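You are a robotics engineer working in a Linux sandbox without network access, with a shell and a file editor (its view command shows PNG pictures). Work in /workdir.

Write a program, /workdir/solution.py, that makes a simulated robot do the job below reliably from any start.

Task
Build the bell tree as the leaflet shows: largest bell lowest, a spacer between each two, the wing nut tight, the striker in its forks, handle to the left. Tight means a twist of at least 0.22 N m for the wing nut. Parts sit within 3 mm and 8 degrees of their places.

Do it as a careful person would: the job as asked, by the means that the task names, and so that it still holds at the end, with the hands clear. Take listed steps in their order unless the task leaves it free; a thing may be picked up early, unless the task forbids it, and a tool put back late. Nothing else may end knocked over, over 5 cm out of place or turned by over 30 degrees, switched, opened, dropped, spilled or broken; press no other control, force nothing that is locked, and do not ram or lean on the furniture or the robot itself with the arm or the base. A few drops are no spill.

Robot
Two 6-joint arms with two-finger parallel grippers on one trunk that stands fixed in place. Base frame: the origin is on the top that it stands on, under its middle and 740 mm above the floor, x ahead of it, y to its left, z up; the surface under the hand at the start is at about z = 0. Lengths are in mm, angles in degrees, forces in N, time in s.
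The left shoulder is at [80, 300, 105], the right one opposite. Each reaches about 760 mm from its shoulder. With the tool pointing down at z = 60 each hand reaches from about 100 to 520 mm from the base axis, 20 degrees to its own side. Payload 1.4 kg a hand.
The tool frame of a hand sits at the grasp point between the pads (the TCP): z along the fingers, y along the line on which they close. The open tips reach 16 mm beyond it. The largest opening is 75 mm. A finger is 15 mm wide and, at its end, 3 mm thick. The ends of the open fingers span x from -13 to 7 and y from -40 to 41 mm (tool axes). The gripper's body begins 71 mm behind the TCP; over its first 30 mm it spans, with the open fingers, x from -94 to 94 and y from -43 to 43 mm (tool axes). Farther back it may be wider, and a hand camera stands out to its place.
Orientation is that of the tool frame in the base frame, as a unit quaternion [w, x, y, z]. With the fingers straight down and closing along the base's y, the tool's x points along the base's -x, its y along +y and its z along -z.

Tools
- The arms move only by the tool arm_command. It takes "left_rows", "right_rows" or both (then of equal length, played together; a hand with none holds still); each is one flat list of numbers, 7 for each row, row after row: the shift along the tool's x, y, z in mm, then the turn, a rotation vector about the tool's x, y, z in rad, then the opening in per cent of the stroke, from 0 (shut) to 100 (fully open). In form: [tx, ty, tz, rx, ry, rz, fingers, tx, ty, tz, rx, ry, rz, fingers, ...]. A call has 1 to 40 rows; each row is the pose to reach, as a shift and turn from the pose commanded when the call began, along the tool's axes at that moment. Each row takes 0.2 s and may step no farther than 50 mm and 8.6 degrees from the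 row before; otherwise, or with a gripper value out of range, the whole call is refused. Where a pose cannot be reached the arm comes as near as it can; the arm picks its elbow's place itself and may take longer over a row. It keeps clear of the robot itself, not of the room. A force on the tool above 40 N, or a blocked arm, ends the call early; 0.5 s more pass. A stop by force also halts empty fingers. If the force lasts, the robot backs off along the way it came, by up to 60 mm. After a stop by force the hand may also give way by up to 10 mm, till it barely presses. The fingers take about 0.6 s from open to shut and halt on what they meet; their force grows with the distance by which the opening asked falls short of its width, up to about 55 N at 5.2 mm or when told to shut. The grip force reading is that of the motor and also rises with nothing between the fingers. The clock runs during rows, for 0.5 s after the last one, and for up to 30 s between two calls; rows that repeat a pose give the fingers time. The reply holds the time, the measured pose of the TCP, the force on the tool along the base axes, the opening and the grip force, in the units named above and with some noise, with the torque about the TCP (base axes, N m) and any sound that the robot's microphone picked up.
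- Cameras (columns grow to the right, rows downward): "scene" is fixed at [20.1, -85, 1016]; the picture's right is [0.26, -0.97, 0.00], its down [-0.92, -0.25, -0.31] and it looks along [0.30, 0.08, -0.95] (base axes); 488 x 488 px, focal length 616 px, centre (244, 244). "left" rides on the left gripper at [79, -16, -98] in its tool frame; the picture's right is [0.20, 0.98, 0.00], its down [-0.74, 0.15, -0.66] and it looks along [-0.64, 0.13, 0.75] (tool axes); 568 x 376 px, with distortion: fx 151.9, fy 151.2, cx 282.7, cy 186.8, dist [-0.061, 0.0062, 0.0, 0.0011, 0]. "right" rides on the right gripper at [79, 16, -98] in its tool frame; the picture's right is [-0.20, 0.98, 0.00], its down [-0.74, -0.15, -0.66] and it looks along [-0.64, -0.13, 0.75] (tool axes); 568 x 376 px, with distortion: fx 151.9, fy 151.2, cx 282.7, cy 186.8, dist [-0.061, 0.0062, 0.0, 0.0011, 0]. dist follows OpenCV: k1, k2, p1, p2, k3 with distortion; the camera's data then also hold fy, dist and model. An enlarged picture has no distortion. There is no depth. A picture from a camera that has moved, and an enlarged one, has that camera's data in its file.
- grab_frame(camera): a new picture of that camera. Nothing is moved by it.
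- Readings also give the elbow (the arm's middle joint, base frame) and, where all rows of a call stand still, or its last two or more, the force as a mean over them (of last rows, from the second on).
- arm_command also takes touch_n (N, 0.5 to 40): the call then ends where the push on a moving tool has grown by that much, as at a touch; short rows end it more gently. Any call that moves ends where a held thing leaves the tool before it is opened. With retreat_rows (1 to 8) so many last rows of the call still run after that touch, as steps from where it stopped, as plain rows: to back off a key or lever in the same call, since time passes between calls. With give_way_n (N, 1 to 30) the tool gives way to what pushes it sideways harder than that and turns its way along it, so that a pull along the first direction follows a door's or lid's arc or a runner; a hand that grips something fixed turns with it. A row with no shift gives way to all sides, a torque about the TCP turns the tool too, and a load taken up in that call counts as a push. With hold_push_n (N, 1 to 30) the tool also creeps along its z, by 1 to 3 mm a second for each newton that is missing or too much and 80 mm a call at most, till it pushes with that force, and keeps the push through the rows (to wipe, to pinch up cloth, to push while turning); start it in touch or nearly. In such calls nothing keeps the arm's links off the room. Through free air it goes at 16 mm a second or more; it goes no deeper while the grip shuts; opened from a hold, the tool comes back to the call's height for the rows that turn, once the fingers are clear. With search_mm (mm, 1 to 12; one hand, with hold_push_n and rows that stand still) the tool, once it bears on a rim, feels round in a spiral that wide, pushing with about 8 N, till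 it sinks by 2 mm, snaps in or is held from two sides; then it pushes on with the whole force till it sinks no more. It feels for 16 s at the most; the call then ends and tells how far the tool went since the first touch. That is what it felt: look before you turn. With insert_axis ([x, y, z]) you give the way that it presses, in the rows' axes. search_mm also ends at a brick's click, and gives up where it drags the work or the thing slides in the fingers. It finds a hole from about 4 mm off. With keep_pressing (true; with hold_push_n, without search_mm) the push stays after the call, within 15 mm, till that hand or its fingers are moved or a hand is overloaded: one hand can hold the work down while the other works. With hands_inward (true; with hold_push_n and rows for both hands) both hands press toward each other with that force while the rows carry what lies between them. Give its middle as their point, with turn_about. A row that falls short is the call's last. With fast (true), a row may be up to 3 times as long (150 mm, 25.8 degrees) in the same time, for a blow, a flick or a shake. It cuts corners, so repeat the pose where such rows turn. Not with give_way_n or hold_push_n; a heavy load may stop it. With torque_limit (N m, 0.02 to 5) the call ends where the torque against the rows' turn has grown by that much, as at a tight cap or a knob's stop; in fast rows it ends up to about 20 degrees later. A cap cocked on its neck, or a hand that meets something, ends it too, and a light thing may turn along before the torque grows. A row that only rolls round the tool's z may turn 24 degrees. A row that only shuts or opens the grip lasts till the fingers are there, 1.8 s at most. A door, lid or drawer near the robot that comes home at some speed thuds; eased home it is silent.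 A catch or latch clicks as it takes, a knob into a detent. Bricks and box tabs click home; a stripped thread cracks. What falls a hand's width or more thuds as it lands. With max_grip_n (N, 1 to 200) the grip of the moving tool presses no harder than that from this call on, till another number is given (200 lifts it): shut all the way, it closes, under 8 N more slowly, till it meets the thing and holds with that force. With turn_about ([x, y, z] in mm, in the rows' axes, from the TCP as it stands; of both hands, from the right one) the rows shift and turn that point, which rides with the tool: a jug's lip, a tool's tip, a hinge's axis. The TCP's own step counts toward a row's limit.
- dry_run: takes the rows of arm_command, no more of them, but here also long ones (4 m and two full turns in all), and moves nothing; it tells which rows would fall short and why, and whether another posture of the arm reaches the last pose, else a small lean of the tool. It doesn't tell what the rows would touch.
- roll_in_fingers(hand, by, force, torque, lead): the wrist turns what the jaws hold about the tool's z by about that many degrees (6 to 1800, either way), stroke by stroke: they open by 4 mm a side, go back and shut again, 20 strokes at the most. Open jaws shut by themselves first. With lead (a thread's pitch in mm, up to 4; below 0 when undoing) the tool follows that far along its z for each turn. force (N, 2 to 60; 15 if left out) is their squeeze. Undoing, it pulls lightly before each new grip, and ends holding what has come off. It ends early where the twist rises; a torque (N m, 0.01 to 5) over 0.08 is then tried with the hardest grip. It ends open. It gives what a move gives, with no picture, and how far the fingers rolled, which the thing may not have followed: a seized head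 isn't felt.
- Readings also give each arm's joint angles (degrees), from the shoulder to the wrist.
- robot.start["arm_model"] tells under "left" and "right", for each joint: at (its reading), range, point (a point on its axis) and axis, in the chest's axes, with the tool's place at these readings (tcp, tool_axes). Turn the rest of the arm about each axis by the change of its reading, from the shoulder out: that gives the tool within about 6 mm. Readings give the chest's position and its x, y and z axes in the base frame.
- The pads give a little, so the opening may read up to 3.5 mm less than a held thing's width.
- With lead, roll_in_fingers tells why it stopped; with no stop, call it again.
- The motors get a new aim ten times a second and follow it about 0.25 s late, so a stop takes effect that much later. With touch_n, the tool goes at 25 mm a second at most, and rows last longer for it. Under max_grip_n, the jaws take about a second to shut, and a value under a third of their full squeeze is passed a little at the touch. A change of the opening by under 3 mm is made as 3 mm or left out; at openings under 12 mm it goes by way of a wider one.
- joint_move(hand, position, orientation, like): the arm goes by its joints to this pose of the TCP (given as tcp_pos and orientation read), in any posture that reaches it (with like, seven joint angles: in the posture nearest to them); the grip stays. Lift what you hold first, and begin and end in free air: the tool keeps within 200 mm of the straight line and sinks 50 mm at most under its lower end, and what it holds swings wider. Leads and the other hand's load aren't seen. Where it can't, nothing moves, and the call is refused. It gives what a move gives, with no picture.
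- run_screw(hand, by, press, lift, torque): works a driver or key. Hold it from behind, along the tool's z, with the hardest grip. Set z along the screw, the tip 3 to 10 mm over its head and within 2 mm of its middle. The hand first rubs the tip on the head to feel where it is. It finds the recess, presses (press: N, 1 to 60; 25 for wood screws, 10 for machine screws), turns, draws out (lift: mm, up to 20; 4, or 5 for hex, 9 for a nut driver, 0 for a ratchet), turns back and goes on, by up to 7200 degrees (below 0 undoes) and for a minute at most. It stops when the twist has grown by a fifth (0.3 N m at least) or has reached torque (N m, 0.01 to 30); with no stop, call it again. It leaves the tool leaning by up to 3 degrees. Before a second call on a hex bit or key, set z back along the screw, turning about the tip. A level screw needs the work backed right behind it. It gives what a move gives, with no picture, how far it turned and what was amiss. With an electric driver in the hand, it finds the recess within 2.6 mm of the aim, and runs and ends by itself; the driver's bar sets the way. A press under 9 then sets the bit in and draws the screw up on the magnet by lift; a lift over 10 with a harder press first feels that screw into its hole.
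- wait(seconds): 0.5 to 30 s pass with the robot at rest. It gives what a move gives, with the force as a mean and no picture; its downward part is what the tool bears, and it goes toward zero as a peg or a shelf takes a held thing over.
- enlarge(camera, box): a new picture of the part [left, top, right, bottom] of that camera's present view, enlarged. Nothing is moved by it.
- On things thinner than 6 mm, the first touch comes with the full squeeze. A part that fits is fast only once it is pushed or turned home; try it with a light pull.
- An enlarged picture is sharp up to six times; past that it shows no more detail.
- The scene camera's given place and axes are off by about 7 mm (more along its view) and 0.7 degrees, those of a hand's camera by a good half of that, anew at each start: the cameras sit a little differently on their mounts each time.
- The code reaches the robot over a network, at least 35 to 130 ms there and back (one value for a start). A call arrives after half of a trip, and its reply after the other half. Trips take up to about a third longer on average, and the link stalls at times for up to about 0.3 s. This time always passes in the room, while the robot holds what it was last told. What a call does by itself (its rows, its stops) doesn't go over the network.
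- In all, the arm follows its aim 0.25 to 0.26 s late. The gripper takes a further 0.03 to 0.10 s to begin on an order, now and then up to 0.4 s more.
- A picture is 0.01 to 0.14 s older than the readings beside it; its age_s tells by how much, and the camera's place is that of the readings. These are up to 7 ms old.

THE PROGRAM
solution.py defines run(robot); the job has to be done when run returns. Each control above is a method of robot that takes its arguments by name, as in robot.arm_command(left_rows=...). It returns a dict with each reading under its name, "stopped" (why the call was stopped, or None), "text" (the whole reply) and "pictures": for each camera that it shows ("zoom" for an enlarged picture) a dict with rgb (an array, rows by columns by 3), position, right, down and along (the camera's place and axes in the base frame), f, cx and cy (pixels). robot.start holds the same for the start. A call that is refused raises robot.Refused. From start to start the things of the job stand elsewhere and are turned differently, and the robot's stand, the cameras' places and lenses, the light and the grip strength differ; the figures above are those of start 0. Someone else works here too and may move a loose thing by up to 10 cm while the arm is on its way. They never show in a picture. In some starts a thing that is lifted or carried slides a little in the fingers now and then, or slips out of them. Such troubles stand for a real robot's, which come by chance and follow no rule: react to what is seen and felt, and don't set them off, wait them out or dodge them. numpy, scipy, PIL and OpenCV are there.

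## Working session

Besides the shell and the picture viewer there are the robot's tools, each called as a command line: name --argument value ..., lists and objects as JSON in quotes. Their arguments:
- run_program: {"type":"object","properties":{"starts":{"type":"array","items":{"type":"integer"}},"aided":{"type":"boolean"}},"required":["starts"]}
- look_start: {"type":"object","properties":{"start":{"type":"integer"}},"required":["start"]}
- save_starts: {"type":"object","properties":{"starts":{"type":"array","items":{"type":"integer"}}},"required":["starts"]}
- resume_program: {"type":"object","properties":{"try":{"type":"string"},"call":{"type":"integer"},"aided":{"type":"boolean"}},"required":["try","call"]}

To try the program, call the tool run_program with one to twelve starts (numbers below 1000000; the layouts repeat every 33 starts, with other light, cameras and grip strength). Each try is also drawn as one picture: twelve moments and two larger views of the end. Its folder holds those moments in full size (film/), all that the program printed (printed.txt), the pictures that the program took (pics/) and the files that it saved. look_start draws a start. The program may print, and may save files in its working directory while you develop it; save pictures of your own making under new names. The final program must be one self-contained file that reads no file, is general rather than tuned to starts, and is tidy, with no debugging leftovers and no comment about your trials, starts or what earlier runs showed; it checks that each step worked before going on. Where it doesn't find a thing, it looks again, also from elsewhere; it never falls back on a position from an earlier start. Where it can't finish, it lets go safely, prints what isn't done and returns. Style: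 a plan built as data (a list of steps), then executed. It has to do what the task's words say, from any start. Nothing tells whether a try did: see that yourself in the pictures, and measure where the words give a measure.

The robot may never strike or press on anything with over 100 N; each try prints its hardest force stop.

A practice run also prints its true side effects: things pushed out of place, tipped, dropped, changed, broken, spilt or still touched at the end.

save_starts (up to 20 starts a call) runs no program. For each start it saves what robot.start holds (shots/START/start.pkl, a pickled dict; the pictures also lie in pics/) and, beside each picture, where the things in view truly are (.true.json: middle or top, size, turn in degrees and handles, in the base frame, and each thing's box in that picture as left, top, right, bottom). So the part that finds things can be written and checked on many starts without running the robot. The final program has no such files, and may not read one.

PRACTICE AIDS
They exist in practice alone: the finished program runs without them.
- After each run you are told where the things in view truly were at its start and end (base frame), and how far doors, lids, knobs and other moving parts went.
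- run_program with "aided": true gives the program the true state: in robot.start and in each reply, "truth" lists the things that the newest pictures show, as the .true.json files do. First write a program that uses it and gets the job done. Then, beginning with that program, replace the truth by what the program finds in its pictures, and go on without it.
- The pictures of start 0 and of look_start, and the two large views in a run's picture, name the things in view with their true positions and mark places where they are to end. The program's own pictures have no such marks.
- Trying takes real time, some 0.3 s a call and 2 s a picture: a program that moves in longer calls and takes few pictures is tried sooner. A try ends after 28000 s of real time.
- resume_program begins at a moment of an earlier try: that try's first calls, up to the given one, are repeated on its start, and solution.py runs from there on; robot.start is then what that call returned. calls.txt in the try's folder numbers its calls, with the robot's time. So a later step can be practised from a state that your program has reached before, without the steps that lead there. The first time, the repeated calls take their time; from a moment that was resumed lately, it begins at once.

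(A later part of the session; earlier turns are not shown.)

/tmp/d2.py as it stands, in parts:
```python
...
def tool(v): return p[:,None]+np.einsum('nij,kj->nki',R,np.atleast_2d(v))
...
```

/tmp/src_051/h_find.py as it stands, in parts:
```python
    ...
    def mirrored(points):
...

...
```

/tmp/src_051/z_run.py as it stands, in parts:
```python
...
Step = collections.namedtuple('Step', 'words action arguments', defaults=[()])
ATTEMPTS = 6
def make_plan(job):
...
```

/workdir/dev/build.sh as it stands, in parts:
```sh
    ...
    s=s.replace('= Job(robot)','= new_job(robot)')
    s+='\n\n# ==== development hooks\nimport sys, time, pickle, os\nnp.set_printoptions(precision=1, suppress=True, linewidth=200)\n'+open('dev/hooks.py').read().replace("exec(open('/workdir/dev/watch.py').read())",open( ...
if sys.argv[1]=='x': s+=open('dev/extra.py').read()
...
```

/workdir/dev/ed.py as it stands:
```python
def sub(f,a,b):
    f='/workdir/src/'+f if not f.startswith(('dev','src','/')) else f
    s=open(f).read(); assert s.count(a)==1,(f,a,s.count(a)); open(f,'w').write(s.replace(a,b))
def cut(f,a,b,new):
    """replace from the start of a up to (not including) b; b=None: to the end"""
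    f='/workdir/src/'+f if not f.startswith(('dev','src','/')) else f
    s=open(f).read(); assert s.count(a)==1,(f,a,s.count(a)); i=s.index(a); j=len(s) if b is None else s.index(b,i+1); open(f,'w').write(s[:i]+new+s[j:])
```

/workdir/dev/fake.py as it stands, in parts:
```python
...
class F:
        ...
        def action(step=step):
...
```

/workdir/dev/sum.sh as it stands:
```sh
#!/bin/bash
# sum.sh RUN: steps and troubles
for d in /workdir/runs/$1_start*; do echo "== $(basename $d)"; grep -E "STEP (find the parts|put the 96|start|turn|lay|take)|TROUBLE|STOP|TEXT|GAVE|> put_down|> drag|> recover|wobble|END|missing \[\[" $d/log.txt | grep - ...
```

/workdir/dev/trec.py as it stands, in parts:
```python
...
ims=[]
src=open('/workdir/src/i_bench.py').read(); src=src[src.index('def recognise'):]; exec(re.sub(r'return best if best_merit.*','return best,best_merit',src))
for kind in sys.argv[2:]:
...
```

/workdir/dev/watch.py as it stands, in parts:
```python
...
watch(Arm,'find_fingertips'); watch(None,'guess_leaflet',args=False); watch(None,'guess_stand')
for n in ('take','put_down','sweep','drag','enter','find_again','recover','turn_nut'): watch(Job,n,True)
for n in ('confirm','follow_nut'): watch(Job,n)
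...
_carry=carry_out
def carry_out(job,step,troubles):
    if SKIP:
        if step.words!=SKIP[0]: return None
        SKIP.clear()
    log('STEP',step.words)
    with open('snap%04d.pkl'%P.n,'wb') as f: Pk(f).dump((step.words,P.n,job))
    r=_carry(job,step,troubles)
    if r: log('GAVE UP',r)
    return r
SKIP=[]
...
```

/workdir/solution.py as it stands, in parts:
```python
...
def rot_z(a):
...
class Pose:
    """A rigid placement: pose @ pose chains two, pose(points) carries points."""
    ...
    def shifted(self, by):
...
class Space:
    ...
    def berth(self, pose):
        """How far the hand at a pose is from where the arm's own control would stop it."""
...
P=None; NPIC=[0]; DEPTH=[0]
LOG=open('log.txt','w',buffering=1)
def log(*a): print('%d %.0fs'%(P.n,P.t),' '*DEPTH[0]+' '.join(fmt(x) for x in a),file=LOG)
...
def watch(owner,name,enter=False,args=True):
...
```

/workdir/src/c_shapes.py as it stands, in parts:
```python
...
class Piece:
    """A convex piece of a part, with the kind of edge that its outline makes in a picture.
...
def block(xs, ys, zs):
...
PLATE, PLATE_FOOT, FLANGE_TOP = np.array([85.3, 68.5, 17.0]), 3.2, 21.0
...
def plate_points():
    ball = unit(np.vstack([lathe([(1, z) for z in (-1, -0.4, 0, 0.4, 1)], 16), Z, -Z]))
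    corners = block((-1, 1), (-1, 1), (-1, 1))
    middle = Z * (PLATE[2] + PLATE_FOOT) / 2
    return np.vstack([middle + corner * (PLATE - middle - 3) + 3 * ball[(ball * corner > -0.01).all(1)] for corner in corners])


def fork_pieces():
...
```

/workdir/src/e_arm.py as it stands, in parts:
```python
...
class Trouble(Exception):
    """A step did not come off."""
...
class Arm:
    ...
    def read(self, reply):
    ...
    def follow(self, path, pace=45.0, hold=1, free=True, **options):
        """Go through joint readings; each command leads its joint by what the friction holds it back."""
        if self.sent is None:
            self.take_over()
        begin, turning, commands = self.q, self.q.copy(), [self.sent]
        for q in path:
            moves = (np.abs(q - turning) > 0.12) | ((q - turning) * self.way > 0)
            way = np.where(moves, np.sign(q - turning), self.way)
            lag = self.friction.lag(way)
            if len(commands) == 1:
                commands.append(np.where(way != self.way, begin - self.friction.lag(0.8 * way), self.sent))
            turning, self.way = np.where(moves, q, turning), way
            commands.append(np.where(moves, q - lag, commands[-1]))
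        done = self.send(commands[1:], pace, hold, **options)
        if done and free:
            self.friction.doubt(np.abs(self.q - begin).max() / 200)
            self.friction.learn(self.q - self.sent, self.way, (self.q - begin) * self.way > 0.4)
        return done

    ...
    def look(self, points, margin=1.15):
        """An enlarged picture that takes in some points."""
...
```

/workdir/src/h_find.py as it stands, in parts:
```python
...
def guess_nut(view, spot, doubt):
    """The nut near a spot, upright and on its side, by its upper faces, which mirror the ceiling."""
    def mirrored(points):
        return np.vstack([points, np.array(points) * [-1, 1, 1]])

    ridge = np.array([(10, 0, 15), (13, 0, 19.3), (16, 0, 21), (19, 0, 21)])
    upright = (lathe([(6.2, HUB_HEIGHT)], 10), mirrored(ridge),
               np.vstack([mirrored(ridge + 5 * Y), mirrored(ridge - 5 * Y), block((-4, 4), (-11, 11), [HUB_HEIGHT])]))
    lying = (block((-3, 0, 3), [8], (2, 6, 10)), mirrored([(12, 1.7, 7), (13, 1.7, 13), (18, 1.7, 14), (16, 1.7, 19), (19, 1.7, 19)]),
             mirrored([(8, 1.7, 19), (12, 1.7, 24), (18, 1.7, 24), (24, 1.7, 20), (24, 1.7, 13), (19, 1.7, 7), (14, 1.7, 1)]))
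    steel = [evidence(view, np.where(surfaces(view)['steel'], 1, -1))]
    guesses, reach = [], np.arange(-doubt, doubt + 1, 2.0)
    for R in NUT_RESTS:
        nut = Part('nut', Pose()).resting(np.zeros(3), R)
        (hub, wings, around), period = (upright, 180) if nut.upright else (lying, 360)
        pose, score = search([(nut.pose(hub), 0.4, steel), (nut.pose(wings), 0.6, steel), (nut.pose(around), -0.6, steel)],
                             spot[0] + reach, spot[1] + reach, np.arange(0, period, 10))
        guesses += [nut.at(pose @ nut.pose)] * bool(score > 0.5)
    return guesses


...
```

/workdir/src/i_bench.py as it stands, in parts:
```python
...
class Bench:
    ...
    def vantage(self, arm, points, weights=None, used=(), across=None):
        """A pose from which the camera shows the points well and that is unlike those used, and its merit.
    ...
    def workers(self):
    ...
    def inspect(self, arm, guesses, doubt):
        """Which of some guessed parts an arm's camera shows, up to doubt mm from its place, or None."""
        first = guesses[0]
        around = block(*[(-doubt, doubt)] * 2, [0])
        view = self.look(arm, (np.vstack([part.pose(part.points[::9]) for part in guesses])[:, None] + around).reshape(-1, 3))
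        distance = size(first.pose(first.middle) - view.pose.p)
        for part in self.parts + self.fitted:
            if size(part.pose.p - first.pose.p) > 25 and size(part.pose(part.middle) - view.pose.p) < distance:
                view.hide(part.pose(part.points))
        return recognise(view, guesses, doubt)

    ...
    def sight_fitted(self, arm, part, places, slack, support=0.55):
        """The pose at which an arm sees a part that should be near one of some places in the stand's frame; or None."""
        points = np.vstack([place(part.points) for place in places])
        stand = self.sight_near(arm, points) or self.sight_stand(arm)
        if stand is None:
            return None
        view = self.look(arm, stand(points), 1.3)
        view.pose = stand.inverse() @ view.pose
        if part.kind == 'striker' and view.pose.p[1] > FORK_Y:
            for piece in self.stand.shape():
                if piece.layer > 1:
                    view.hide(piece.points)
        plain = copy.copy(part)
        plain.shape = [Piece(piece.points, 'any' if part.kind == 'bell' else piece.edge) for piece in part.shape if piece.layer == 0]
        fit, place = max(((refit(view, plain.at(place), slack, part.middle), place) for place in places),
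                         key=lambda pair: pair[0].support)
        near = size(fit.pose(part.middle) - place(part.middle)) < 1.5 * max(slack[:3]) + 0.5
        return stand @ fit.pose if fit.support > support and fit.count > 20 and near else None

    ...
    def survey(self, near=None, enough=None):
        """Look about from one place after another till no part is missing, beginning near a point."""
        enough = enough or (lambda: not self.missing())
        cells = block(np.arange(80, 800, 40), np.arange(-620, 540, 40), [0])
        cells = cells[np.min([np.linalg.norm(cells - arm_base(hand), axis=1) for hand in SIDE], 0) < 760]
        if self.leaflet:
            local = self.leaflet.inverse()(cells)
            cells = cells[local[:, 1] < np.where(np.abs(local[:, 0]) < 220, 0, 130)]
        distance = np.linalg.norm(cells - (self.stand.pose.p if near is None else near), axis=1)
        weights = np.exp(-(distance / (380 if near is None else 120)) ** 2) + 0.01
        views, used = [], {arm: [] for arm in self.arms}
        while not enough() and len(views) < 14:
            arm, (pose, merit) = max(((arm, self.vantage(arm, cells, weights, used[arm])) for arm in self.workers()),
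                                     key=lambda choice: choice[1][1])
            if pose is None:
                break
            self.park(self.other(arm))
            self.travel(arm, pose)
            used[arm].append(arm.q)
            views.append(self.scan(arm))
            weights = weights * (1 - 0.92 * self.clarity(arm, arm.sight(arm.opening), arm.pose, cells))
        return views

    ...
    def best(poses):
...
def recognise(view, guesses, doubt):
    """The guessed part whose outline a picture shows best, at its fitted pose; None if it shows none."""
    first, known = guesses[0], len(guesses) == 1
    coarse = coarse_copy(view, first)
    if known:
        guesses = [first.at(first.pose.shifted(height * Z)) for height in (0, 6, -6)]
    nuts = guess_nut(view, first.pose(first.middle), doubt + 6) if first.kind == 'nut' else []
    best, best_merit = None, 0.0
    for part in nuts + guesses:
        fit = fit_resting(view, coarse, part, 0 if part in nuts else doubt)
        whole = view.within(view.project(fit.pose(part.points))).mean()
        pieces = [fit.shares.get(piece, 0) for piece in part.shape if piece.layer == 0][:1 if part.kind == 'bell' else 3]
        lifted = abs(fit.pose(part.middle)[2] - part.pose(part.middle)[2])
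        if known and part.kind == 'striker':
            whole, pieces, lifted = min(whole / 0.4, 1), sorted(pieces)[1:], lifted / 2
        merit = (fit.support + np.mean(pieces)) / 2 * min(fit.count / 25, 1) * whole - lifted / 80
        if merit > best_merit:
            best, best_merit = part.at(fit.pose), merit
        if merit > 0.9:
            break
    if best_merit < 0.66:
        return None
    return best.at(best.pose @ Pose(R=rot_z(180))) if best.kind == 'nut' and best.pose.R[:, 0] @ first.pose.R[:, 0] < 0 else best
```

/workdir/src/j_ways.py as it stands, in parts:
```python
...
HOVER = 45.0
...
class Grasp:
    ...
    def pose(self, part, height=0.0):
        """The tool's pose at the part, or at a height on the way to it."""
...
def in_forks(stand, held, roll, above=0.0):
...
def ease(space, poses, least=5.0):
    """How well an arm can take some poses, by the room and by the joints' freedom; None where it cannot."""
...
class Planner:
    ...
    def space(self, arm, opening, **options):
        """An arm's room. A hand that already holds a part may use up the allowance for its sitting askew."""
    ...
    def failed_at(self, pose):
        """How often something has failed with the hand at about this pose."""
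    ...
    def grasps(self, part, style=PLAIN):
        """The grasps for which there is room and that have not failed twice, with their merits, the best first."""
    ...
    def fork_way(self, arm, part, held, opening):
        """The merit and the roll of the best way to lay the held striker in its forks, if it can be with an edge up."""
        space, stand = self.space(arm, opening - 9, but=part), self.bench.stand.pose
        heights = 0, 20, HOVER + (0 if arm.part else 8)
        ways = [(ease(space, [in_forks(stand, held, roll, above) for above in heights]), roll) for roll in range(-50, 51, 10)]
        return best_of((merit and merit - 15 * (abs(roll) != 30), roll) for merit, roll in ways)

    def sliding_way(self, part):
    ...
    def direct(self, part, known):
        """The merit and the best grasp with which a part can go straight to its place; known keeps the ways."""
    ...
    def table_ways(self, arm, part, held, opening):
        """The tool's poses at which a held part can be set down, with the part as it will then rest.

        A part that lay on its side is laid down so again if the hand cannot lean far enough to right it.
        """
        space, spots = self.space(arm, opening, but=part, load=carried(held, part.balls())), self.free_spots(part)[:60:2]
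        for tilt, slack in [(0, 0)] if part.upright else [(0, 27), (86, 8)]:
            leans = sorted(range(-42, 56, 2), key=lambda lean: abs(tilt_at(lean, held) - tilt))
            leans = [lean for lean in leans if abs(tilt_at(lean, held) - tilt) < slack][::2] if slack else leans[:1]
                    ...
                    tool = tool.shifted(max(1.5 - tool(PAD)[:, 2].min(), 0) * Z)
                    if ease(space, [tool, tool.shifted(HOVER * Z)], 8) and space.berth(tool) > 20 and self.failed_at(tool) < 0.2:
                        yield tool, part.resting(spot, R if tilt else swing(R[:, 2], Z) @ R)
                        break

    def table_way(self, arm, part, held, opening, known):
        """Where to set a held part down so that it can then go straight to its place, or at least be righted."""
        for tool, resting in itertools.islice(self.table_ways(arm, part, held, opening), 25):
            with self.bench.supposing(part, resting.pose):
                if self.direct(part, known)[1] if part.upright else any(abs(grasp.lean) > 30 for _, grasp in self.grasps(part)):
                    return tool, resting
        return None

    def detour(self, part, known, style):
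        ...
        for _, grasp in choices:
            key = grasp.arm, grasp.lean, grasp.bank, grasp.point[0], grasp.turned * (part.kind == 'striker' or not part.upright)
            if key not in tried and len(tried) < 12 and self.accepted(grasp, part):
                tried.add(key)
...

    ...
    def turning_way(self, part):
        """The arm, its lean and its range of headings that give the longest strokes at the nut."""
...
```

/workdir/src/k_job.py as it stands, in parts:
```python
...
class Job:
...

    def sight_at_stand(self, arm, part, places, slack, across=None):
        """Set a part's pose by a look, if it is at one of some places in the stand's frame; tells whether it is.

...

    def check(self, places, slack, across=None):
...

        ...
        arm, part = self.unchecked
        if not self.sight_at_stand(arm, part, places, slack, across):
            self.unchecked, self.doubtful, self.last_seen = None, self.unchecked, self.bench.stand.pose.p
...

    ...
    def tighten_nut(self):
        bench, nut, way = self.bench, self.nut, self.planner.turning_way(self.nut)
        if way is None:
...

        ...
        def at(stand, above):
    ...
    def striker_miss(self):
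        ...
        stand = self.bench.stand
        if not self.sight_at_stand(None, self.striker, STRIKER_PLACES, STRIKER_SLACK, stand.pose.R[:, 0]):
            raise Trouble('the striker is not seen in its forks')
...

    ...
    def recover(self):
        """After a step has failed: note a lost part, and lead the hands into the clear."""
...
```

```bash
cd /workdir; cp -r src /tmp/src_058; cat > /tmp/e1.py <<'P'
import sys; sys.path.insert(0,'dev')
from ed import *
sub('src/c_shapes.py',"""    return np.vstack([middle + corner * (PLATE - middle - 3) + 3 * ball[(ball * corner > -0.01).all(1)] for corner in corners])
""","""    return np.vstack([middle + corner * (PLATE - middle - 3) + 3 * ball[(ball * corner > -0.01).all(1)]
                      for corner in corners])
""")
sub('src/h_find.py',"""    lying = (block((-3, 0, 3), [8], (2, 6, 10)), mirrored([(12, 1.7, 7), (13, 1.7, 13), (18, 1.7, 14), (16, 1.7, 19), (19, 1.7, 19)]),
             mirrored([(8, 1.7, 19), (12, 1.7, 24), (18, 1.7, 24), (24, 1.7, 20), (24, 1.7, 13), (19, 1.7, 7), (14, 1.7, 1)]))
""","""    on_wing = [(12, 7), (13, 13), (18, 14), (16, 19), (19, 19)]
    off_wing = [(8, 19), (12, 24), (18, 24), (24, 20), (24, 13), (19, 7), (14, 1)]
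    lying = (block((-3, 0, 3), [8], (2, 6, 10)), *(mirrored([(x, 1.7, z) for x, z in side]) for side in (on_wing, off_wing)))
""")
sub('src/i_bench.py',"""        view = self.look(arm, (np.vstack([part.pose(part.points[::9]) for part in guesses])[:, None] + around).reshape(-1, 3))
""","""        points = np.vstack([part.pose(part.points[::9]) for part in guesses])
        view = self.look(arm, (points[:, None] + around).reshape(-1, 3))
""")
sub('src/i_bench.py',"""        plain.shape = [Piece(piece.points, 'any' if part.kind == 'bell' else piece.edge) for piece in part.shape if piece.layer == 0]
""","""        plain.shape = [Piece(piece.points, 'any' if part.kind == 'bell' else piece.edge)
                       for piece in part.shape if piece.layer == 0]
""")
sub('src/i_bench.py',"""    return best.at(best.pose @ Pose(R=rot_z(180))) if best.kind == 'nut' and best.pose.R[:, 0] @ first.pose.R[:, 0] < 0 else best
""","""    wings_swapped = best.kind == 'nut' and best.pose.R[:, 0] @ first.pose.R[:, 0] < 0
    return best.at(best.pose @ Pose(R=rot_z(180))) if wings_swapped else best
""")
sub('src/j_ways.py',"""        ways = [(ease(space, [in_forks(stand, held, roll, above) for above in heights]), roll) for roll in range(-50, 51, 10)]
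""","""        ways = [(ease(space, [in_forks(stand, held, roll, above) for above in heights]), roll)
                for roll in range(-50, 51, 10)]
""")
sub('src/j_ways.py',"""                    if ease(space, [tool, tool.shifted(HOVER * Z)], 8) and space.berth(tool) > 20 and self.failed_at(tool) < 0.2:
""","""                    roomy = ease(space, [tool, tool.shifted(HOVER * Z)], 8) and space.berth(tool) > 20
                    if roomy and self.failed_at(tool) < 0.2:
""")
sub('src/j_ways.py',"""                if self.direct(part, known)[1] if part.upright else any(abs(grasp.lean) > 30 for _, grasp in self.grasps(part)):
                    return tool, resting
""","""                handy = self.direct(part, known)[1] if part.upright else self.can_right(part)
            if handy:
                return tool, resting
""")
sub('src/j_ways.py',"""    def table_way(self, arm, part, held, opening, known):
""","""    def can_right(self, part):
        return any(abs(grasp.lean) > 30 for _, grasp in self.grasps(part))

    def table_way(self, arm, part, held, opening, known):
""")
sub('src/j_ways.py',"""            key = grasp.arm, grasp.lean, grasp.bank, grasp.point[0], grasp.turned * (part.kind == 'striker' or not part.upright)
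""","""            sided = part.kind == 'striker' or not part.upright
            key = grasp.arm, grasp.lean, grasp.bank, grasp.point[0], grasp.turned * sided
""")
sub('src/k_job.py',"def sight_at_stand(self, arm, part, places, slack, across=None):","def sight_at_stand(self, part, places, slack, across=None, arm=None):")
sub('src/k_job.py',"self.sight_at_stand(arm, part, places, slack, across)","self.sight_at_stand(part, places, slack, across, arm)")
sub('src/k_job.py',"self.sight_at_stand(None, self.striker,","self.sight_at_stand(self.striker,")
sub('src/e_arm.py',"""        \"\"\"Go through joint readings; each command leads its joint by what the friction holds it back.\"\"\"
""","""        \"\"\"Go through joint readings; each command leads its joint by what the friction holds it back.\"\"\"
        if any(q is None for q in path):
            raise Trouble(f'the {self.hand} arm does not reach so far')
""")
s=open('src/z_run.py').read()
a=s.index('def carry_out')
s=s[:a]+'''def carry_out(job, step):
    """Try a step till it has worked, and tell whether it has."""
    for _ in range(ATTEMPTS):
        try:
            step.action(*step.arguments)
            return True
        except Exception as trouble:
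            print(f'Could not yet {step.words}: {trouble}.')
        with contextlib.suppress(Exception):
            job.recover()
    return False


def run(robot):
    job = Job(robot)
    plan = make_plan(job)
    for number, step in enumerate(plan):
        if not carry_out(job, step):
            carry_out(job, Step('set down what is held', job.let_go))
            carry_out(job, plan[-1])
            print('Not done: ' + '; '.join(left.words for left in plan[number:]) + '.')
            return
    print('The bell tree is built.')
'''
open('src/z_run.py','w').write(s)
sub('dev/watch.py',"""def carry_out(job,step,troubles):
    if SKIP:
        if step.words!=SKIP[0]: return None
""","""def carry_out(job,step):
    if SKIP:
        if step.words!=SKIP[0]: return True
""")
sub('dev/watch.py',"""    r=_carry(job,step,troubles)
    if r: log('GAVE UP',r)
""","""    def action(*a):
        try: step.action(*a)
        except (Trouble,P.Refused) as e: log('FAILED',e); raise
        except Exception:
            import traceback; log('BUG'); LOG.write(traceback.format_exc()); traceback.print_exc(); raise
    r=_carry(job,Step(step.words,action,step.arguments))
    if not r: log('GAVE UP')
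""")
sub('dev/watch.py',"'put_down','sweep','drag'","'put_down','drag'")
sub('dev/sum.sh',"TROUBLE|STOP","FAILED|BUG|STOP")
P
python3 /tmp/e1.py && sed -i 's/if carry_out(job,Step(.., *action),(Trouble,)): ok=False; break/if not carry_out(job,Step("",action)): ok=False; break/' dev/fake.py && grep -n carry_out dev/*.py; awk 'length>125{print FILENAME": "FNR": "length}' src/*.py; dev/build.sh final; python3 -m pyflakes solution.py 2>&1 | head; cat /tmp/fa.txt /tmp/fb.txt | cut -c1-220
```

```text
dev/fake.py:74:        if not carry_out(job,Step("",action)): ok=False; break
dev/watch.py:70:_carry=carry_out
dev/watch.py:71:def carry_out(job,step):
2505 lines
python3.13: No module named pyflakes
ok   044_start100 L1 s0 |96 l30 |s l35 |88 l35 |s l35 |80 r30 |s l30 |72 l30 |s r35 |64 r35 |s l-34 PUT r30 |56 r35 |start l42 PUT r40 |turn |lay r20x-76 |slide |take 102s
ok   044_start102 L3 s0 |96 r35 |s r30 |88 r30 |s r35 |80 r35 |s r25 |72 r30 |s r35 |64 r50 |s r0 PUT r30 |56 r30 |start r45 |turn |lay r35x0 |slide |take 84s
```

```bash
cd /workdir; python3 - <<'P'
import ast,re,collections
s=open('solution.py').read(); t=ast.parse(s)
words=collections.Counter(re.findall(r'[A-Za-z_]\w*',s))
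for n in ast.walk(t):
    if isinstance(n,(ast.FunctionDef,ast.ClassDef)) and words[n.name]<2: print('def',n.name)
    if isinstance(n,ast.FunctionDef):
        used={x.id for x in ast.walk(n) if isinstance(x,ast.Name) and isinstance(x.ctx,ast.Load)}
        for a in n.args.args:
            if a.arg not in used and a.arg!='self': print('arg',n.name,a.arg)
        for x in ast.walk(n):
            if isinstance(x,ast.Name) and isinstance(x.ctx,ast.Store) and x.id not in used and x.id!='_': print('local',n.name,x.id)
for n in t.body:
    if isinstance(n,ast.Assign):
        for x in ast.walk(n.targets[0]):
            if isinstance(x,ast.Name) and words[x.id]<2: print('const',x.id)
    if isinstance(n,(ast.Import,ast.ImportFrom)):
        for a in n.names:
            if words[a.asname or a.name]<2: print('import',a.name)
attrs=collections.Counter((x.attr,type(x.ctx).__name__) for x in ast.walk(t) if isinstance(x,ast.Attribute))
print([a for a,c in attrs if c=='Store' and not attrs[a,'Load']])
P
grep -n "#" solution.py | grep -v "# ----"
```

```text
def __call__
def __matmul__
def __str__
local survey merit
local tighten_nut bench
[]
13:# Lengths are in mm and angles in degrees.
221:# The nut stands, lies on its hub, or lies on its hub and on one or both of its wings.
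837:# The arms' own control keeps the hands out of these wider bodies.
1692:PLAIN, TIGHT_STYLES = (0, 0), [(0, 5), (14, 0), (23, 0), (14, 5), (32, 0)]  # a grasp's bank, and how far it stays short
1981:GENTLE, FIRM = 12, 200  # N
1982:TIGHT = 0.3  # N m beyond the twist of the running nut
1983:NUT_HOLDS = {22.5: 15.0, 90.0: 41.0, 157.5: 15.0}  # the widths across flats of the hub and across the wings
```

```bash
cd /workdir; cat > /tmp/e2.py <<'P'
import sys; sys.path.insert(0,'dev')
from ed import *
sub('src/i_bench.py',"""            arm, (pose, merit) = max(((arm, self.vantage(arm, cells, weights, used[arm])) for arm in self.workers()),
                                     key=lambda choice: choice[1][1])
""","""            arm, (pose, _) = max(((arm, self.vantage(arm, cells, weights, used[arm])) for arm in self.workers()),
                                 key=lambda choice: choice[1][1])
""")
sub('src/k_job.py',"        bench, nut, way = self.bench, self.nut, self.planner.turning_way(self.nut)","        nut, way = self.nut, self.planner.turning_way(self.nut)")
P
python3 /tmp/e2.py; dev/build.sh final; sleep 420; cat /tmp/fa.txt /tmp/fb.txt | cut -c1-220
```

```text
2505 lines
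ok   044_start100 L1 s0 |96 l30 |s l35 |88 l35 |s l35 |80 r30 |s l30 |72 l30 |s r35 |64 r35 |s l-34 PUT r30 |56 r35 |start l42 PUT r40 |turn |lay r20x-76 |slide |take 102s
ok   044_start105 L6 s0 |96 r30 |s l30 |88 l35 |s l35 |80 r30 |s l30 |72 l30 |s l30 |64 r30 |s r45 |56 r30 |start l40 |turn |lay l35x15 |slide |take 94s
ok   049_start141 L9 s0 |96 r15 PUT r35 |s l35 |88 l35 |s l35 |80 r35 |s l30 |72 l35 |s l30 |64 r35 |s l0 PUT l30 |56 r35 |start l45 |turn |lay r-10x62 |slide |take 99s
ok   049_start148 L16 s0 |96 r35 |s l35 |88 l35 |s l35 |80 r35 |s l30 |72 l35 |s l-12 PUT l30 |64 r35 |s l-12 PUT l30 |56 r35 |start l45 |turn |lay r35x15 |slide |take 101s
ok   049_start151 L19 s0 |96 l35 |s l35 |88 l30 |s l30 |80 l35 |s l30 |72 l35 |s r45 |64 r50 |s l-12 PUT l30 |56 l35 |start l35 |turn |lay l5x-76 PUT l35x0 |slide |take 94s
ok   044_start102 L3 s0 |96 r35 |s r30 |88 r30 |s r35 |80 r35 |s r25 |72 r30 |s r35 |64 r50 |s r0 PUT r30 |56 r30 |start r45 |turn |lay r35x0 |slide |take 84s
ok   049_start140 L8 s0 |96 r35 |s r30 |88 l0 PUT r35 |s r30 |80 r35 |s r30 |72 r35 |s r30 |64 r50 |s l45 |56 r35 |start r40 |turn |lay r5x-76 PUT r20x0 |slide |take 113s
ok   040_start46 L13 s0 |96 r35 |s l35 |88 l30 |s l35 |80 r35 |s l30 |72 l30 |s l30 |64 r35 |s l-24 PUT l30 |56 r35 |start l30 |turn |lay r20x62 |slide |take 79s
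ok   049_start150 L18 s0 |96 r35 |s r35 |88 r35 |s r35 |80 r35 |s r30 |72 r35 |s r30 |64 r35 |s l45 |56 r30 |start l45 |turn |lay r-10x15 |slide |take 85s
ok   051_start152 L20 s0 |96 l35 |s r35 |88 l30 |s l30 |80 l35 |s l30 |72 l30 |s l-24 PUT l30 |64 r40 |s l-12b-14s PUT l30 |56 l30 |start l35 |turn |lay l5x-76 PUT l5x62 |slide |take 116s
```

```bash
cd /workdir; dev/build.sh
```

```text
2691 lines
```

run_program --starts '[262,258,235,236,257,251,240,239,244,247,265,250]'

```text
start 262: the simulator could not run this start; take another

start 258: the program ran to its end; ended at 1711 s after 1210 calls; force stops 0; side effects: none; picture: runs/059_start258/film.png
truly, at the start (base frame, mm): bell tree stand middle [394.0, -294.0, 89.0], turned -141.0 degrees; cup bell middle [647.0, -230.0, 18.0], turned -61.0 degrees; spacer middle [324.0, -180.0, 5.0], turned -26.0 degrees; cup bell middle [250.0, 105.0, 17.0], turned -59.0 degrees; spacer middle [313.0, -55.0, 5.0], turned 47.0 degrees; cup bell middle [663.0, -448.0, 16.0], turned -45.0 degrees; spacer middle [164.0, -203.0, 5.0], turned -30.0 degrees; cup bell middle [421.0, -46.0, 15.0], turned -97.0 degrees; spacer middle [237.0, -74.0, 5.0], turned -26.0 degrees; cup bell middle [712.0, -348.0, 14.0], turned -49.0 degrees; cup bell middle [578.0, -351.0, 13.0], turned -29.0 degrees; striker middle [519.0, -459.0, 7.0], turned -19.0 degrees; wing nut middle [327.0, -111.0, 9.0], turned -69.0 degrees; leaflet middle [545.0, 81.0, 133.0], turned -48.0 degrees
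truly, at the end (base frame, mm): bell tree stand middle [394.0, -294.0, 89.0], turned -141.0 degrees; cup bell middle [402.0, -304.0, 43.0], turned -108.0 degrees; cup bell middle [402.0, -304.0, 65.0], turned -115.0 degrees; spacer middle [402.0, -304.0, 66.0], turned -33.0 degrees; cup bell middle [402.0, -304.0, 87.0], turned -86.0 degrees; cup bell middle [403.0, -304.0, 109.0], turned -111.0 degrees; cup bell middle [402.0, -305.0, 131.0], turned -83.0 degrees; cup bell middle [403.0, -304.0, 153.0], turned -96.0 degrees; striker middle [367.0, -248.0, 32.0], turned -141.0 degrees; wing nut middle [402.0, -304.0, 176.0], turned 3.0 degrees; leaflet middle [545.0, 81.0, 133.0], turned -48.0 degrees
The bell tree is built.

start 235: the program ran to its end; ended at 1537 s after 1108 calls; force stops 0; side effects: none; picture: runs/059_start235/film.png
truly, at the start (base frame, mm): bell tree stand middle [399.0, -263.0, 89.0], turned 112.0 degrees; cup bell middle [587.0, -199.0, 18.0], turned -25.0 degrees; spacer middle [368.0, -93.0, 5.0], turned -63.0 degrees; cup bell middle [254.0, 90.0, 17.0], turned -27.0 degrees; spacer middle [218.0, -269.0, 5.0], turned -48.0 degrees; cup bell middle [621.0, -402.0, 16.0], turned -40.0 degrees; spacer middle [318.0, -129.0, 5.0], turned -11.0 degrees; cup bell middle [340.0, -1.0, 15.0], turned -49.0 degrees; spacer middle [224.0, -1.0, 5.0], turned -2.0 degrees; cup bell middle [743.0, -298.0, 14.0], turned 30.0 degrees; spacer middle [93.0, -134.0, 5.0], turned -57.0 degrees; cup bell middle [550.0, -343.0, 13.0], turned -33.0 degrees; striker middle [526.0, -441.0, 7.0], turned -40.0 degrees; wing nut middle [213.0, -162.0, 9.0], turned 141.0 degrees; leaflet middle [636.0, 46.0, 133.0], turned -35.0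 degrees
truly, at the end (base frame, mm): bell tree stand middle [399.0, -263.0, 89.0], turned 112.0 degrees; cup bell middle [387.0, -268.0, 43.0], turned -38.0 degrees; cup bell middle [386.0, -268.0, 65.0], turned -19.0 degrees; cup bell middle [386.0, -268.0, 87.0], turned -40.0 degrees; cup bell middle [386.0, -268.0, 109.0], turned -45.0 degrees; cup bell middle [387.0, -268.0, 131.0], turned -25.0 degrees; cup bell middle [386.0, -268.0, 153.0], turned -92.0 degrees; striker middle [451.0, -251.0, 32.0], turned 112.0 degrees; wing nut middle [386.0, -268.0, 176.0], turned -176.0 degrees
Could not yet lay the striker in its forks: the fingers missed the striker.
The bell tree is built.

start 236: the program ran to its end; ended at 1570 s after 1099 calls; force stops 0; side effects: none; picture: runs/059_start236/film.png
truly, at the start (base frame, mm): bell tree stand middle [417.0, -190.0, 89.0], turned 38.0 degrees; cup bell middle [659.0, -252.0, 18.0], turned -62.0 degrees; spacer middle [233.0, -187.0, 5.0], turned -125.0 degrees; cup bell middle [210.0, 68.0, 17.0], turned -20.0 degrees; spacer middle [265.0, -124.0, 5.0], turned -41.0 degrees; cup bell middle [627.0, -400.0, 16.0], turned -49.0 degrees; spacer middle [265.0, -218.0, 5.0], turned -135.0 degrees; cup bell middle [336.0, 0.0, 15.0], turned -41.0 degrees; cup bell middle [766.0, -311.0, 14.0], turned -46.0 degrees; spacer middle [65.0, -108.0, 5.0], turned -34.0 degrees; cup bell middle [544.0, -296.0, 13.0], turned -150.0 degrees; striker middle [571.0, -459.0, 7.0], turned -52.0 degrees; wing nut middle [326.0, -106.0, 11.0], turned -37.0 degrees; leaflet middle [674.0, 27.0, 133.0], turned -37.0 degrees
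truly, at the end (base frame, mm): bell tree stand middle [417.0, -190.0, 89.0], turned 38.0 degrees; cup bell middle [409.0, -180.0, 43.0], turned -96.0 degrees; cup bell middle [409.0, -179.0, 65.0], turned -12.0 degrees; cup bell middle [409.0, -180.0, 87.0], turned -52.0 degrees; cup bell middle [409.0, -180.0, 109.0], turned -35.0 degrees; cup bell middle [409.0, -180.0, 131.0], turned -70.0 degrees; cup bell middle [409.0, -179.0, 153.0], turned 158.0 degrees; striker middle [444.0, -236.0, 32.0], turned 37.0 degrees; wing nut middle [409.0, -180.0, 176.0], turned 3.0 degrees
The bell tree is built.

start 257: the program ran to its end; ended at 1659 s after 1121 calls; force stops 0; side effects: none; picture: runs/059_start257/film.png
truly, at the start (base frame, mm): bell tree stand middle [410.0, -224.0, 89.0], turned 38.0 degrees; cup bell middle [669.0, -231.0, 18.0], turned -44.0 degrees; spacer middle [317.0, -117.0, 5.0], turned -49.0 degrees; cup bell middle [283.0, 69.0, 17.0], turned -21.0 degrees; spacer middle [304.0, -167.0, 5.0], turned 64.0 degrees; cup bell middle [654.0, -431.0, 16.0], turned -46.0 degrees; spacer middle [143.0, -179.0, 5.0], turned -13.0 degrees; cup bell middle [388.0, -42.0, 15.0], turned 71.0 degrees; spacer middle [231.0, -42.0, 5.0], turned -49.0 degrees; cup bell middle [761.0, -294.0, 14.0], turned -28.0 degrees; spacer middle [86.0, -151.0, 5.0], turned -68.0 degrees; cup bell middle [587.0, -304.0, 13.0], turned -62.0 degrees; striker middle [456.0, -477.0, 7.0], turned -66.0 degrees; wing nut middle [241.0, -181.0, 11.0], turned -27.0 degrees; leaflet middle [649.0, 44.0, 133.0], turned -49.0 degrees
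truly, at the end (base frame, mm): bell tree stand middle [410.0, -224.0, 89.0], turned 38.0 degrees; cup bell middle [402.0, -213.0, 43.0], turned -102.0 degrees; cup bell middle [402.0, -213.0, 65.0], turned -19.0 degrees; cup bell middle [401.0, -212.0, 87.0], turned -73.0 degrees; cup bell middle [402.0, -213.0, 109.0], turned -12.0 degrees; cup bell middle [402.0, -213.0, 131.0], turned -54.0 degrees; cup bell middle [402.0, -213.0, 153.0], turned -113.0 degrees; striker middle [436.0, -269.0, 32.0], turned 38.0 degrees; wing nut middle [402.0, -213.0, 176.0], turned 16.0 degrees
The bell tree is built.

start 251: the program ran to its end; ended at 1561 s after 1110 calls; force stops 0; side effects: none; picture: runs/059_start251/film.png
truly, at the start (base frame, mm): bell tree stand middle [335.0, 109.0, 89.0], turned 85.0 degrees; cup bell middle [399.0, -74.0, 18.0], turned -82.0 degrees; cup bell middle [383.0, 412.0, 17.0], turned -77.0 degrees; spacer middle [288.0, 260.0, 5.0], turned -116.0 degrees; cup bell middle [305.0, -190.0, 16.0], turned -90.0 degrees; spacer middle [291.0, 389.0, 5.0], turned -60.0 degrees; cup bell middle [411.0, 301.0, 15.0], turned -3.0 degrees; spacer middle [143.0, 290.0, 5.0], turned -83.0 degrees; cup bell middle [481.0, -209.0, 14.0], turned 24.0 degrees; spacer middle [108.0, 362.0, 5.0], turned -60.0 degrees; cup bell middle [165.0, -62.0, 13.0], turned -89.0 degrees; striker middle [234.0, -128.0, 7.0], turned -90.0 degrees; wing nut middle [315.0, 317.0, 11.0], turned -125.0 degrees; leaflet middle [612.0, 143.0, 133.0], turned -95.0 degrees
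truly, at the end (base frame, mm): bell tree stand middle [335.0, 109.0, 89.0], turned 85.0 degrees; cup bell middle [322.0, 110.0, 43.0], turned -88.0 degrees; cup bell middle [322.0, 110.0, 65.0], turned -106.0 degrees; spacer middle [322.0, 110.0, 108.0], turned 178.0 degrees; cup bell middle [322.0, 111.0, 87.0], turned -50.0 degrees; spacer middle [322.0, 110.0, 66.0], turned -140.0 degrees; cup bell middle [322.0, 110.0, 109.0], turned -43.0 degrees; cup bell middle [322.0, 110.0, 131.0], turned 56.0 degrees; cup bell middle [322.0, 110.0, 153.0], turned -150.0 degrees; striker middle [387.0, 96.0, 32.0], turned 85.0 degrees; wing nut middle [322.0, 110.0, 176.0], turned 139.0 degrees; leaflet middle [612.0, 143.0, 133.0], turned -95.0 degrees
The bell tree is built.

start 240: the program ran to its end; ended at 1525 s after 1087 calls; force stops 0; side effects: none; picture: runs/059_start240/film.png
truly, at the start (base frame, mm): bell tree stand middle [336.0, 4.0, 89.0], turned -12.0 degrees; cup bell middle [404.0, -166.0, 18.0], turned -105.0 degrees; spacer middle [193.0, 156.0, 5.0], turned -117.0 degrees; cup bell middle [435.0, 331.0, 17.0], turned -88.0 degrees; spacer middle [193.0, 110.0, 5.0], turned -87.0 degrees; cup bell middle [306.0, -299.0, 16.0], turned -82.0 degrees; spacer middle [211.0, 237.0, 5.0], turned -122.0 degrees; cup bell middle [426.0, 188.0, 15.0], turned -161.0 degrees; spacer middle [125.0, 208.0, 5.0], turned -70.0 degrees; cup bell middle [480.0, -303.0, 14.0], turned -35.0 degrees; spacer middle [310.0, 371.0, 5.0], turned -117.0 degrees; cup bell middle [296.0, -198.0, 13.0], turned -89.0 degrees; striker middle [173.0, -99.0, 7.0], turned -75.0 degrees; wing nut middle [308.0, 162.0, 11.0], turned -85.0 degrees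; leaflet middle [623.0, 51.0, 133.0], turned -96.0 degrees
truly, at the end (base frame, mm): bell tree stand middle [336.0, 4.0, 89.0], turned -12.0 degrees; cup bell middle [339.0, 17.0, 43.0], turned -63.0 degrees; cup bell middle [339.0, 16.0, 65.0], turned -153.0 degrees; cup bell middle [339.0, 17.0, 87.0], turned -55.0 degrees; cup bell middle [339.0, 17.0, 109.0], turned 131.0 degrees; cup bell middle [339.0, 17.0, 131.0], turned -90.0 degrees; spacer middle [339.0, 17.0, 66.0], turned 159.0 degrees; cup bell middle [339.0, 17.0, 153.0], turned -67.0 degrees; striker middle [318.0, -46.0, 32.0], turned -11.0 degrees; wing nut middle [339.0, 17.0, 176.0], turned -42.0 degrees
The bell tree is built.

start 239: the program ran to its end; ended at 1608 s after 1162 calls; force stops 0; side effects: none; picture: runs/059_start239/film.png
truly, at the start (base frame, mm): bell tree stand middle [340.0, -129.0, 89.0], turned -134.0 degrees; cup bell middle [548.0, -174.0, 18.0], turned 142.0 degrees; spacer middle [247.0, 25.0, 5.0], turned -20.0 degrees; cup bell middle [237.0, 194.0, 17.0], turned -50.0 degrees; spacer middle [195.0, -183.0, 5.0], turned -20.0 degrees; cup bell middle [573.0, -347.0, 16.0], turned 126.0 degrees; cup bell middle [318.0, 81.0, 15.0], turned 96.0 degrees; spacer middle [152.0, -68.0, 5.0], turned 68.0 degrees; cup bell middle [681.0, -256.0, 14.0], turned -35.0 degrees; spacer middle [66.0, 29.0, 5.0], turned -43.0 degrees; cup bell middle [473.0, -253.0, 13.0], turned -65.0 degrees; striker middle [432.0, -364.0, 7.0], turned -60.0 degrees; wing nut middle [155.0, 30.0, 11.0], turned -34.0 degrees; leaflet middle [589.0, 126.0, 133.0], turned -45.0 degrees
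truly, at the end (base frame, mm): bell tree stand middle [340.0, -129.0, 89.0], turned -134.0 degrees; cup bell middle [351.0, -138.0, 43.0], turned 113.0 degrees; spacer middle [350.0, -138.0, 66.0], turned -12.0 degrees; cup bell middle [350.0, -138.0, 65.0], turned -122.0 degrees; cup bell middle [351.0, -139.0, 87.0], turned 132.0 degrees; cup bell middle [351.0, -138.0, 109.0], turned 40.0 degrees; cup bell middle [351.0, -138.0, 131.0], turned -62.0 degrees; cup bell middle [350.0, -138.0, 153.0], turned 17.0 degrees; striker middle [309.0, -87.0, 32.0], turned -134.0 degrees; wing nut middle [350.0, -138.0, 176.0], turned -150.0 degrees; leaflet middle [589.0, 126.0, 133.0], turned -45.0 degrees
The bell tree is built.

start 244: the program ran to its end; ended at 1528 s after 1021 calls; force stops 0; side effects: none; picture: runs/059_start244/film.png
truly, at the start (base frame, mm): bell tree stand middle [305.0, 23.0, 89.0], turned -11.0 degrees; cup bell middle [436.0, -148.0, 18.0], turned -78.0 degrees; spacer middle [126.0, 117.0, 5.0], turned 78.0 degrees; cup bell middle [334.0, 386.0, 17.0], turned -92.0 degrees; spacer middle [233.0, 180.0, 5.0], turned -93.0 degrees; cup bell middle [306.0, -289.0, 16.0], turned -91.0 degrees; spacer middle [356.0, 273.0, 5.0], turned -113.0 degrees; cup bell middle [316.0, 191.0, 15.0], turned -72.0 degrees; spacer middle [132.0, 277.0, 5.0], turned -114.0 degrees; cup bell middle [415.0, -271.0, 14.0], turned -88.0 degrees; spacer middle [258.0, 311.0, 5.0], turned -71.0 degrees; cup bell middle [301.0, -131.0, 13.0], turned -84.0 degrees; striker middle [205.0, -186.0, 7.0], turned -73.0 degrees; wing nut middle [416.0, 168.0, 11.0], turned -121.0 degrees; leaflet middle [613.0, 109.0, 133.0], turned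 -88.0 degrees
truly, at the end (base frame, mm): bell tree stand middle [305.0, 23.0, 89.0], turned -11.0 degrees; cup bell middle [307.0, 36.0, 43.0], turned -44.0 degrees; cup bell middle [307.0, 36.0, 65.0], turned -140.0 degrees; cup bell middle [307.0, 36.0, 87.0], turned -63.0 degrees; spacer middle [307.0, 36.0, 87.0], turned 158.0 degrees; cup bell middle [307.0, 35.0, 109.0], turned -131.0 degrees; cup bell middle [307.0, 36.0, 131.0], turned -60.0 degrees; spacer middle [307.0, 36.0, 66.0], turned 161.0 degrees; cup bell middle [307.0, 35.0, 153.0], turned -64.0 degrees; striker middle [287.0, -28.0, 32.0], turned -11.0 degrees; wing nut middle [307.0, 36.0, 176.0], turned -56.0 degrees; leaflet middle [613.0, 109.0, 133.0], turned -88.0 degrees
The bell tree is built.

start 247: the program ran to its end; ended at 1652 s after 1223 calls; force stops 0; side effects: none; picture: runs/059_start247/film.png
truly, at the start (base frame, mm): bell tree stand middle [373.0, 12.0, 89.0], turned -62.0 degrees; cup bell middle [440.0, -201.0, 18.0], turned -95.0 degrees; spacer middle [153.0, 14.0, 5.0], turned -58.0 degrees; cup bell middle [472.0, 321.0, 17.0], turned -83.0 degrees; spacer middle [236.0, 126.0, 5.0], turned 145.0 degrees; cup bell middle [304.0, -309.0, 16.0], turned -89.0 degrees; spacer middle [183.0, 118.0, 5.0], turned -118.0 degrees; cup bell middle [408.0, 213.0, 15.0], turned -88.0 degrees; cup bell middle [430.0, -305.0, 14.0], turned -90.0 degrees; cup bell middle [336.0, -160.0, 13.0], turned -111.0 degrees; striker middle [146.0, -112.0, 7.0], turned -73.0 degrees; wing nut middle [308.0, 265.0, 11.0], turned -69.0 degrees; leaflet middle [625.0, -87.0, 133.0], turned -92.0 degrees
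truly, at the end (base frame, mm): bell tree stand middle [373.0, 12.0, 89.0], turned -63.0 degrees; cup bell middle [385.0, 18.0, 43.0], turned -62.0 degrees; cup bell middle [385.0, 18.0, 65.0], turned -144.0 degrees; cup bell middle [385.0, 18.0, 87.0], turned -46.0 degrees; cup bell middle [385.0, 18.0, 109.0], turned -152.0 degrees; cup bell middle [386.0, 18.0, 131.0], turned -60.0 degrees; cup bell middle [386.0, 18.0, 153.0], turned -83.0 degrees; striker middle [324.0, -7.0, 32.0], turned -63.0 degrees; wing nut middle [385.0, 18.0, 176.0], turned -47.0 degrees
The bell tree is built.

start 265: the program ran to its end; ended at 1819 s after 1233 calls; force stops 0; side effects: none; picture: runs/059_start265/film.png
truly, at the start (base frame, mm): bell tree stand middle [178.0, -12.0, 89.0], turned -123.0 degrees; cup bell middle [382.0, -53.0, 18.0], turned -53.0 degrees; spacer middle [267.0, 147.0, 5.0], turned -158.0 degrees; cup bell middle [332.0, 349.0, 17.0], turned -17.0 degrees; spacer middle [242.0, 195.0, 5.0], turned -85.0 degrees; cup bell middle [314.0, -289.0, 16.0], turned -91.0 degrees; spacer middle [196.0, 176.0, 5.0], turned -93.0 degrees; cup bell middle [350.0, 90.0, 15.0], turned -121.0 degrees; spacer middle [120.0, 172.0, 5.0], turned 67.0 degrees; cup bell middle [523.0, -296.0, 14.0], turned -78.0 degrees; spacer middle [149.0, 355.0, 5.0], turned -120.0 degrees; cup bell middle [378.0, -181.0, 13.0], turned -79.0 degrees; striker middle [237.0, -257.0, 7.0], turned -92.0 degrees; wing nut middle [336.0, 203.0, 9.0], turned -35.0 degrees; leaflet middle [623.0, 63.0, 133.0], turned -85.0 degrees
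truly, at the end (base frame, mm): bell tree stand middle [178.0, -12.0, 89.0], turned -123.0 degrees; cup bell middle [189.0, -19.0, 43.0], turned -100.0 degrees; cup bell middle [189.0, -20.0, 65.0], turned -90.0 degrees; cup bell middle [189.0, -20.0, 87.0], turned -50.0 degrees; cup bell middle [189.0, -20.0, 109.0], turned 165.0 degrees; cup bell middle [189.0, -19.0, 131.0], turned -39.0 degrees; cup bell middle [189.0, -19.0, 153.0], turned -42.0 degrees; striker middle [139.0, 23.0, 32.0], turned -123.0 degrees; wing nut middle [189.0, -19.0, 176.0], turned -123.0 degrees
The bell tree is built.

start 250: the program ran to its end; ended at 1713 s after 1193 calls; force stops 0; side effects: none; picture: runs/059_start250/film.png
truly, at the start (base frame, mm): bell tree stand middle [324.0, 196.0, 89.0], turned 138.0 degrees; cup bell middle [469.0, -8.0, 18.0], turned -92.0 degrees; spacer middle [130.0, 219.0, 5.0], turned -105.0 degrees; cup bell middle [392.0, 536.0, 17.0], turned -86.0 degrees; spacer middle [150.0, 379.0, 5.0], turned -62.0 degrees; cup bell middle [314.0, -85.0, 16.0], turned -96.0 degrees; spacer middle [375.0, 438.0, 5.0], turned -59.0 degrees; cup bell middle [397.0, 371.0, 15.0], turned -89.0 degrees; spacer middle [160.0, 512.0, 5.0], turned -120.0 degrees; cup bell middle [480.0, -128.0, 14.0], turned -115.0 degrees; spacer middle [307.0, 536.0, 5.0], turned -60.0 degrees; cup bell middle [324.0, 23.0, 13.0], turned -83.0 degrees; striker middle [151.0, -36.0, 7.0], turned -84.0 degrees; wing nut middle [304.0, 397.0, 11.0], turned -113.0 degrees; leaflet middle [579.0, 274.0, 133.0], turned -85.0 degrees
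truly, at the end (base frame, mm): bell tree stand middle [325.0, 196.0, 89.0], turned 138.0 degrees; cup bell middle [315.0, 186.0, 43.0], turned -96.0 degrees; cup bell middle [316.0, 186.0, 65.0], turned -131.0 degrees; cup bell middle [315.0, 185.0, 87.0], turned -83.0 degrees; spacer middle [316.0, 186.0, 66.0], turned -105.0 degrees; cup bell middle [316.0, 185.0, 109.0], turned -126.0 degrees; cup bell middle [316.0, 186.0, 131.0], turned -79.0 degrees; spacer middle [316.0, 185.0, 87.0], turned -109.0 degrees; cup bell middle [316.0, 186.0, 153.0], turned -133.0 degrees; striker middle [366.0, 228.0, 32.0], turned 138.0 degrees; wing nut middle [315.0, 186.0, 176.0], turned 133.0 degrees; leaflet middle [579.0, 274.0, 133.0], turned -85.0 degrees
The bell tree is built.
```

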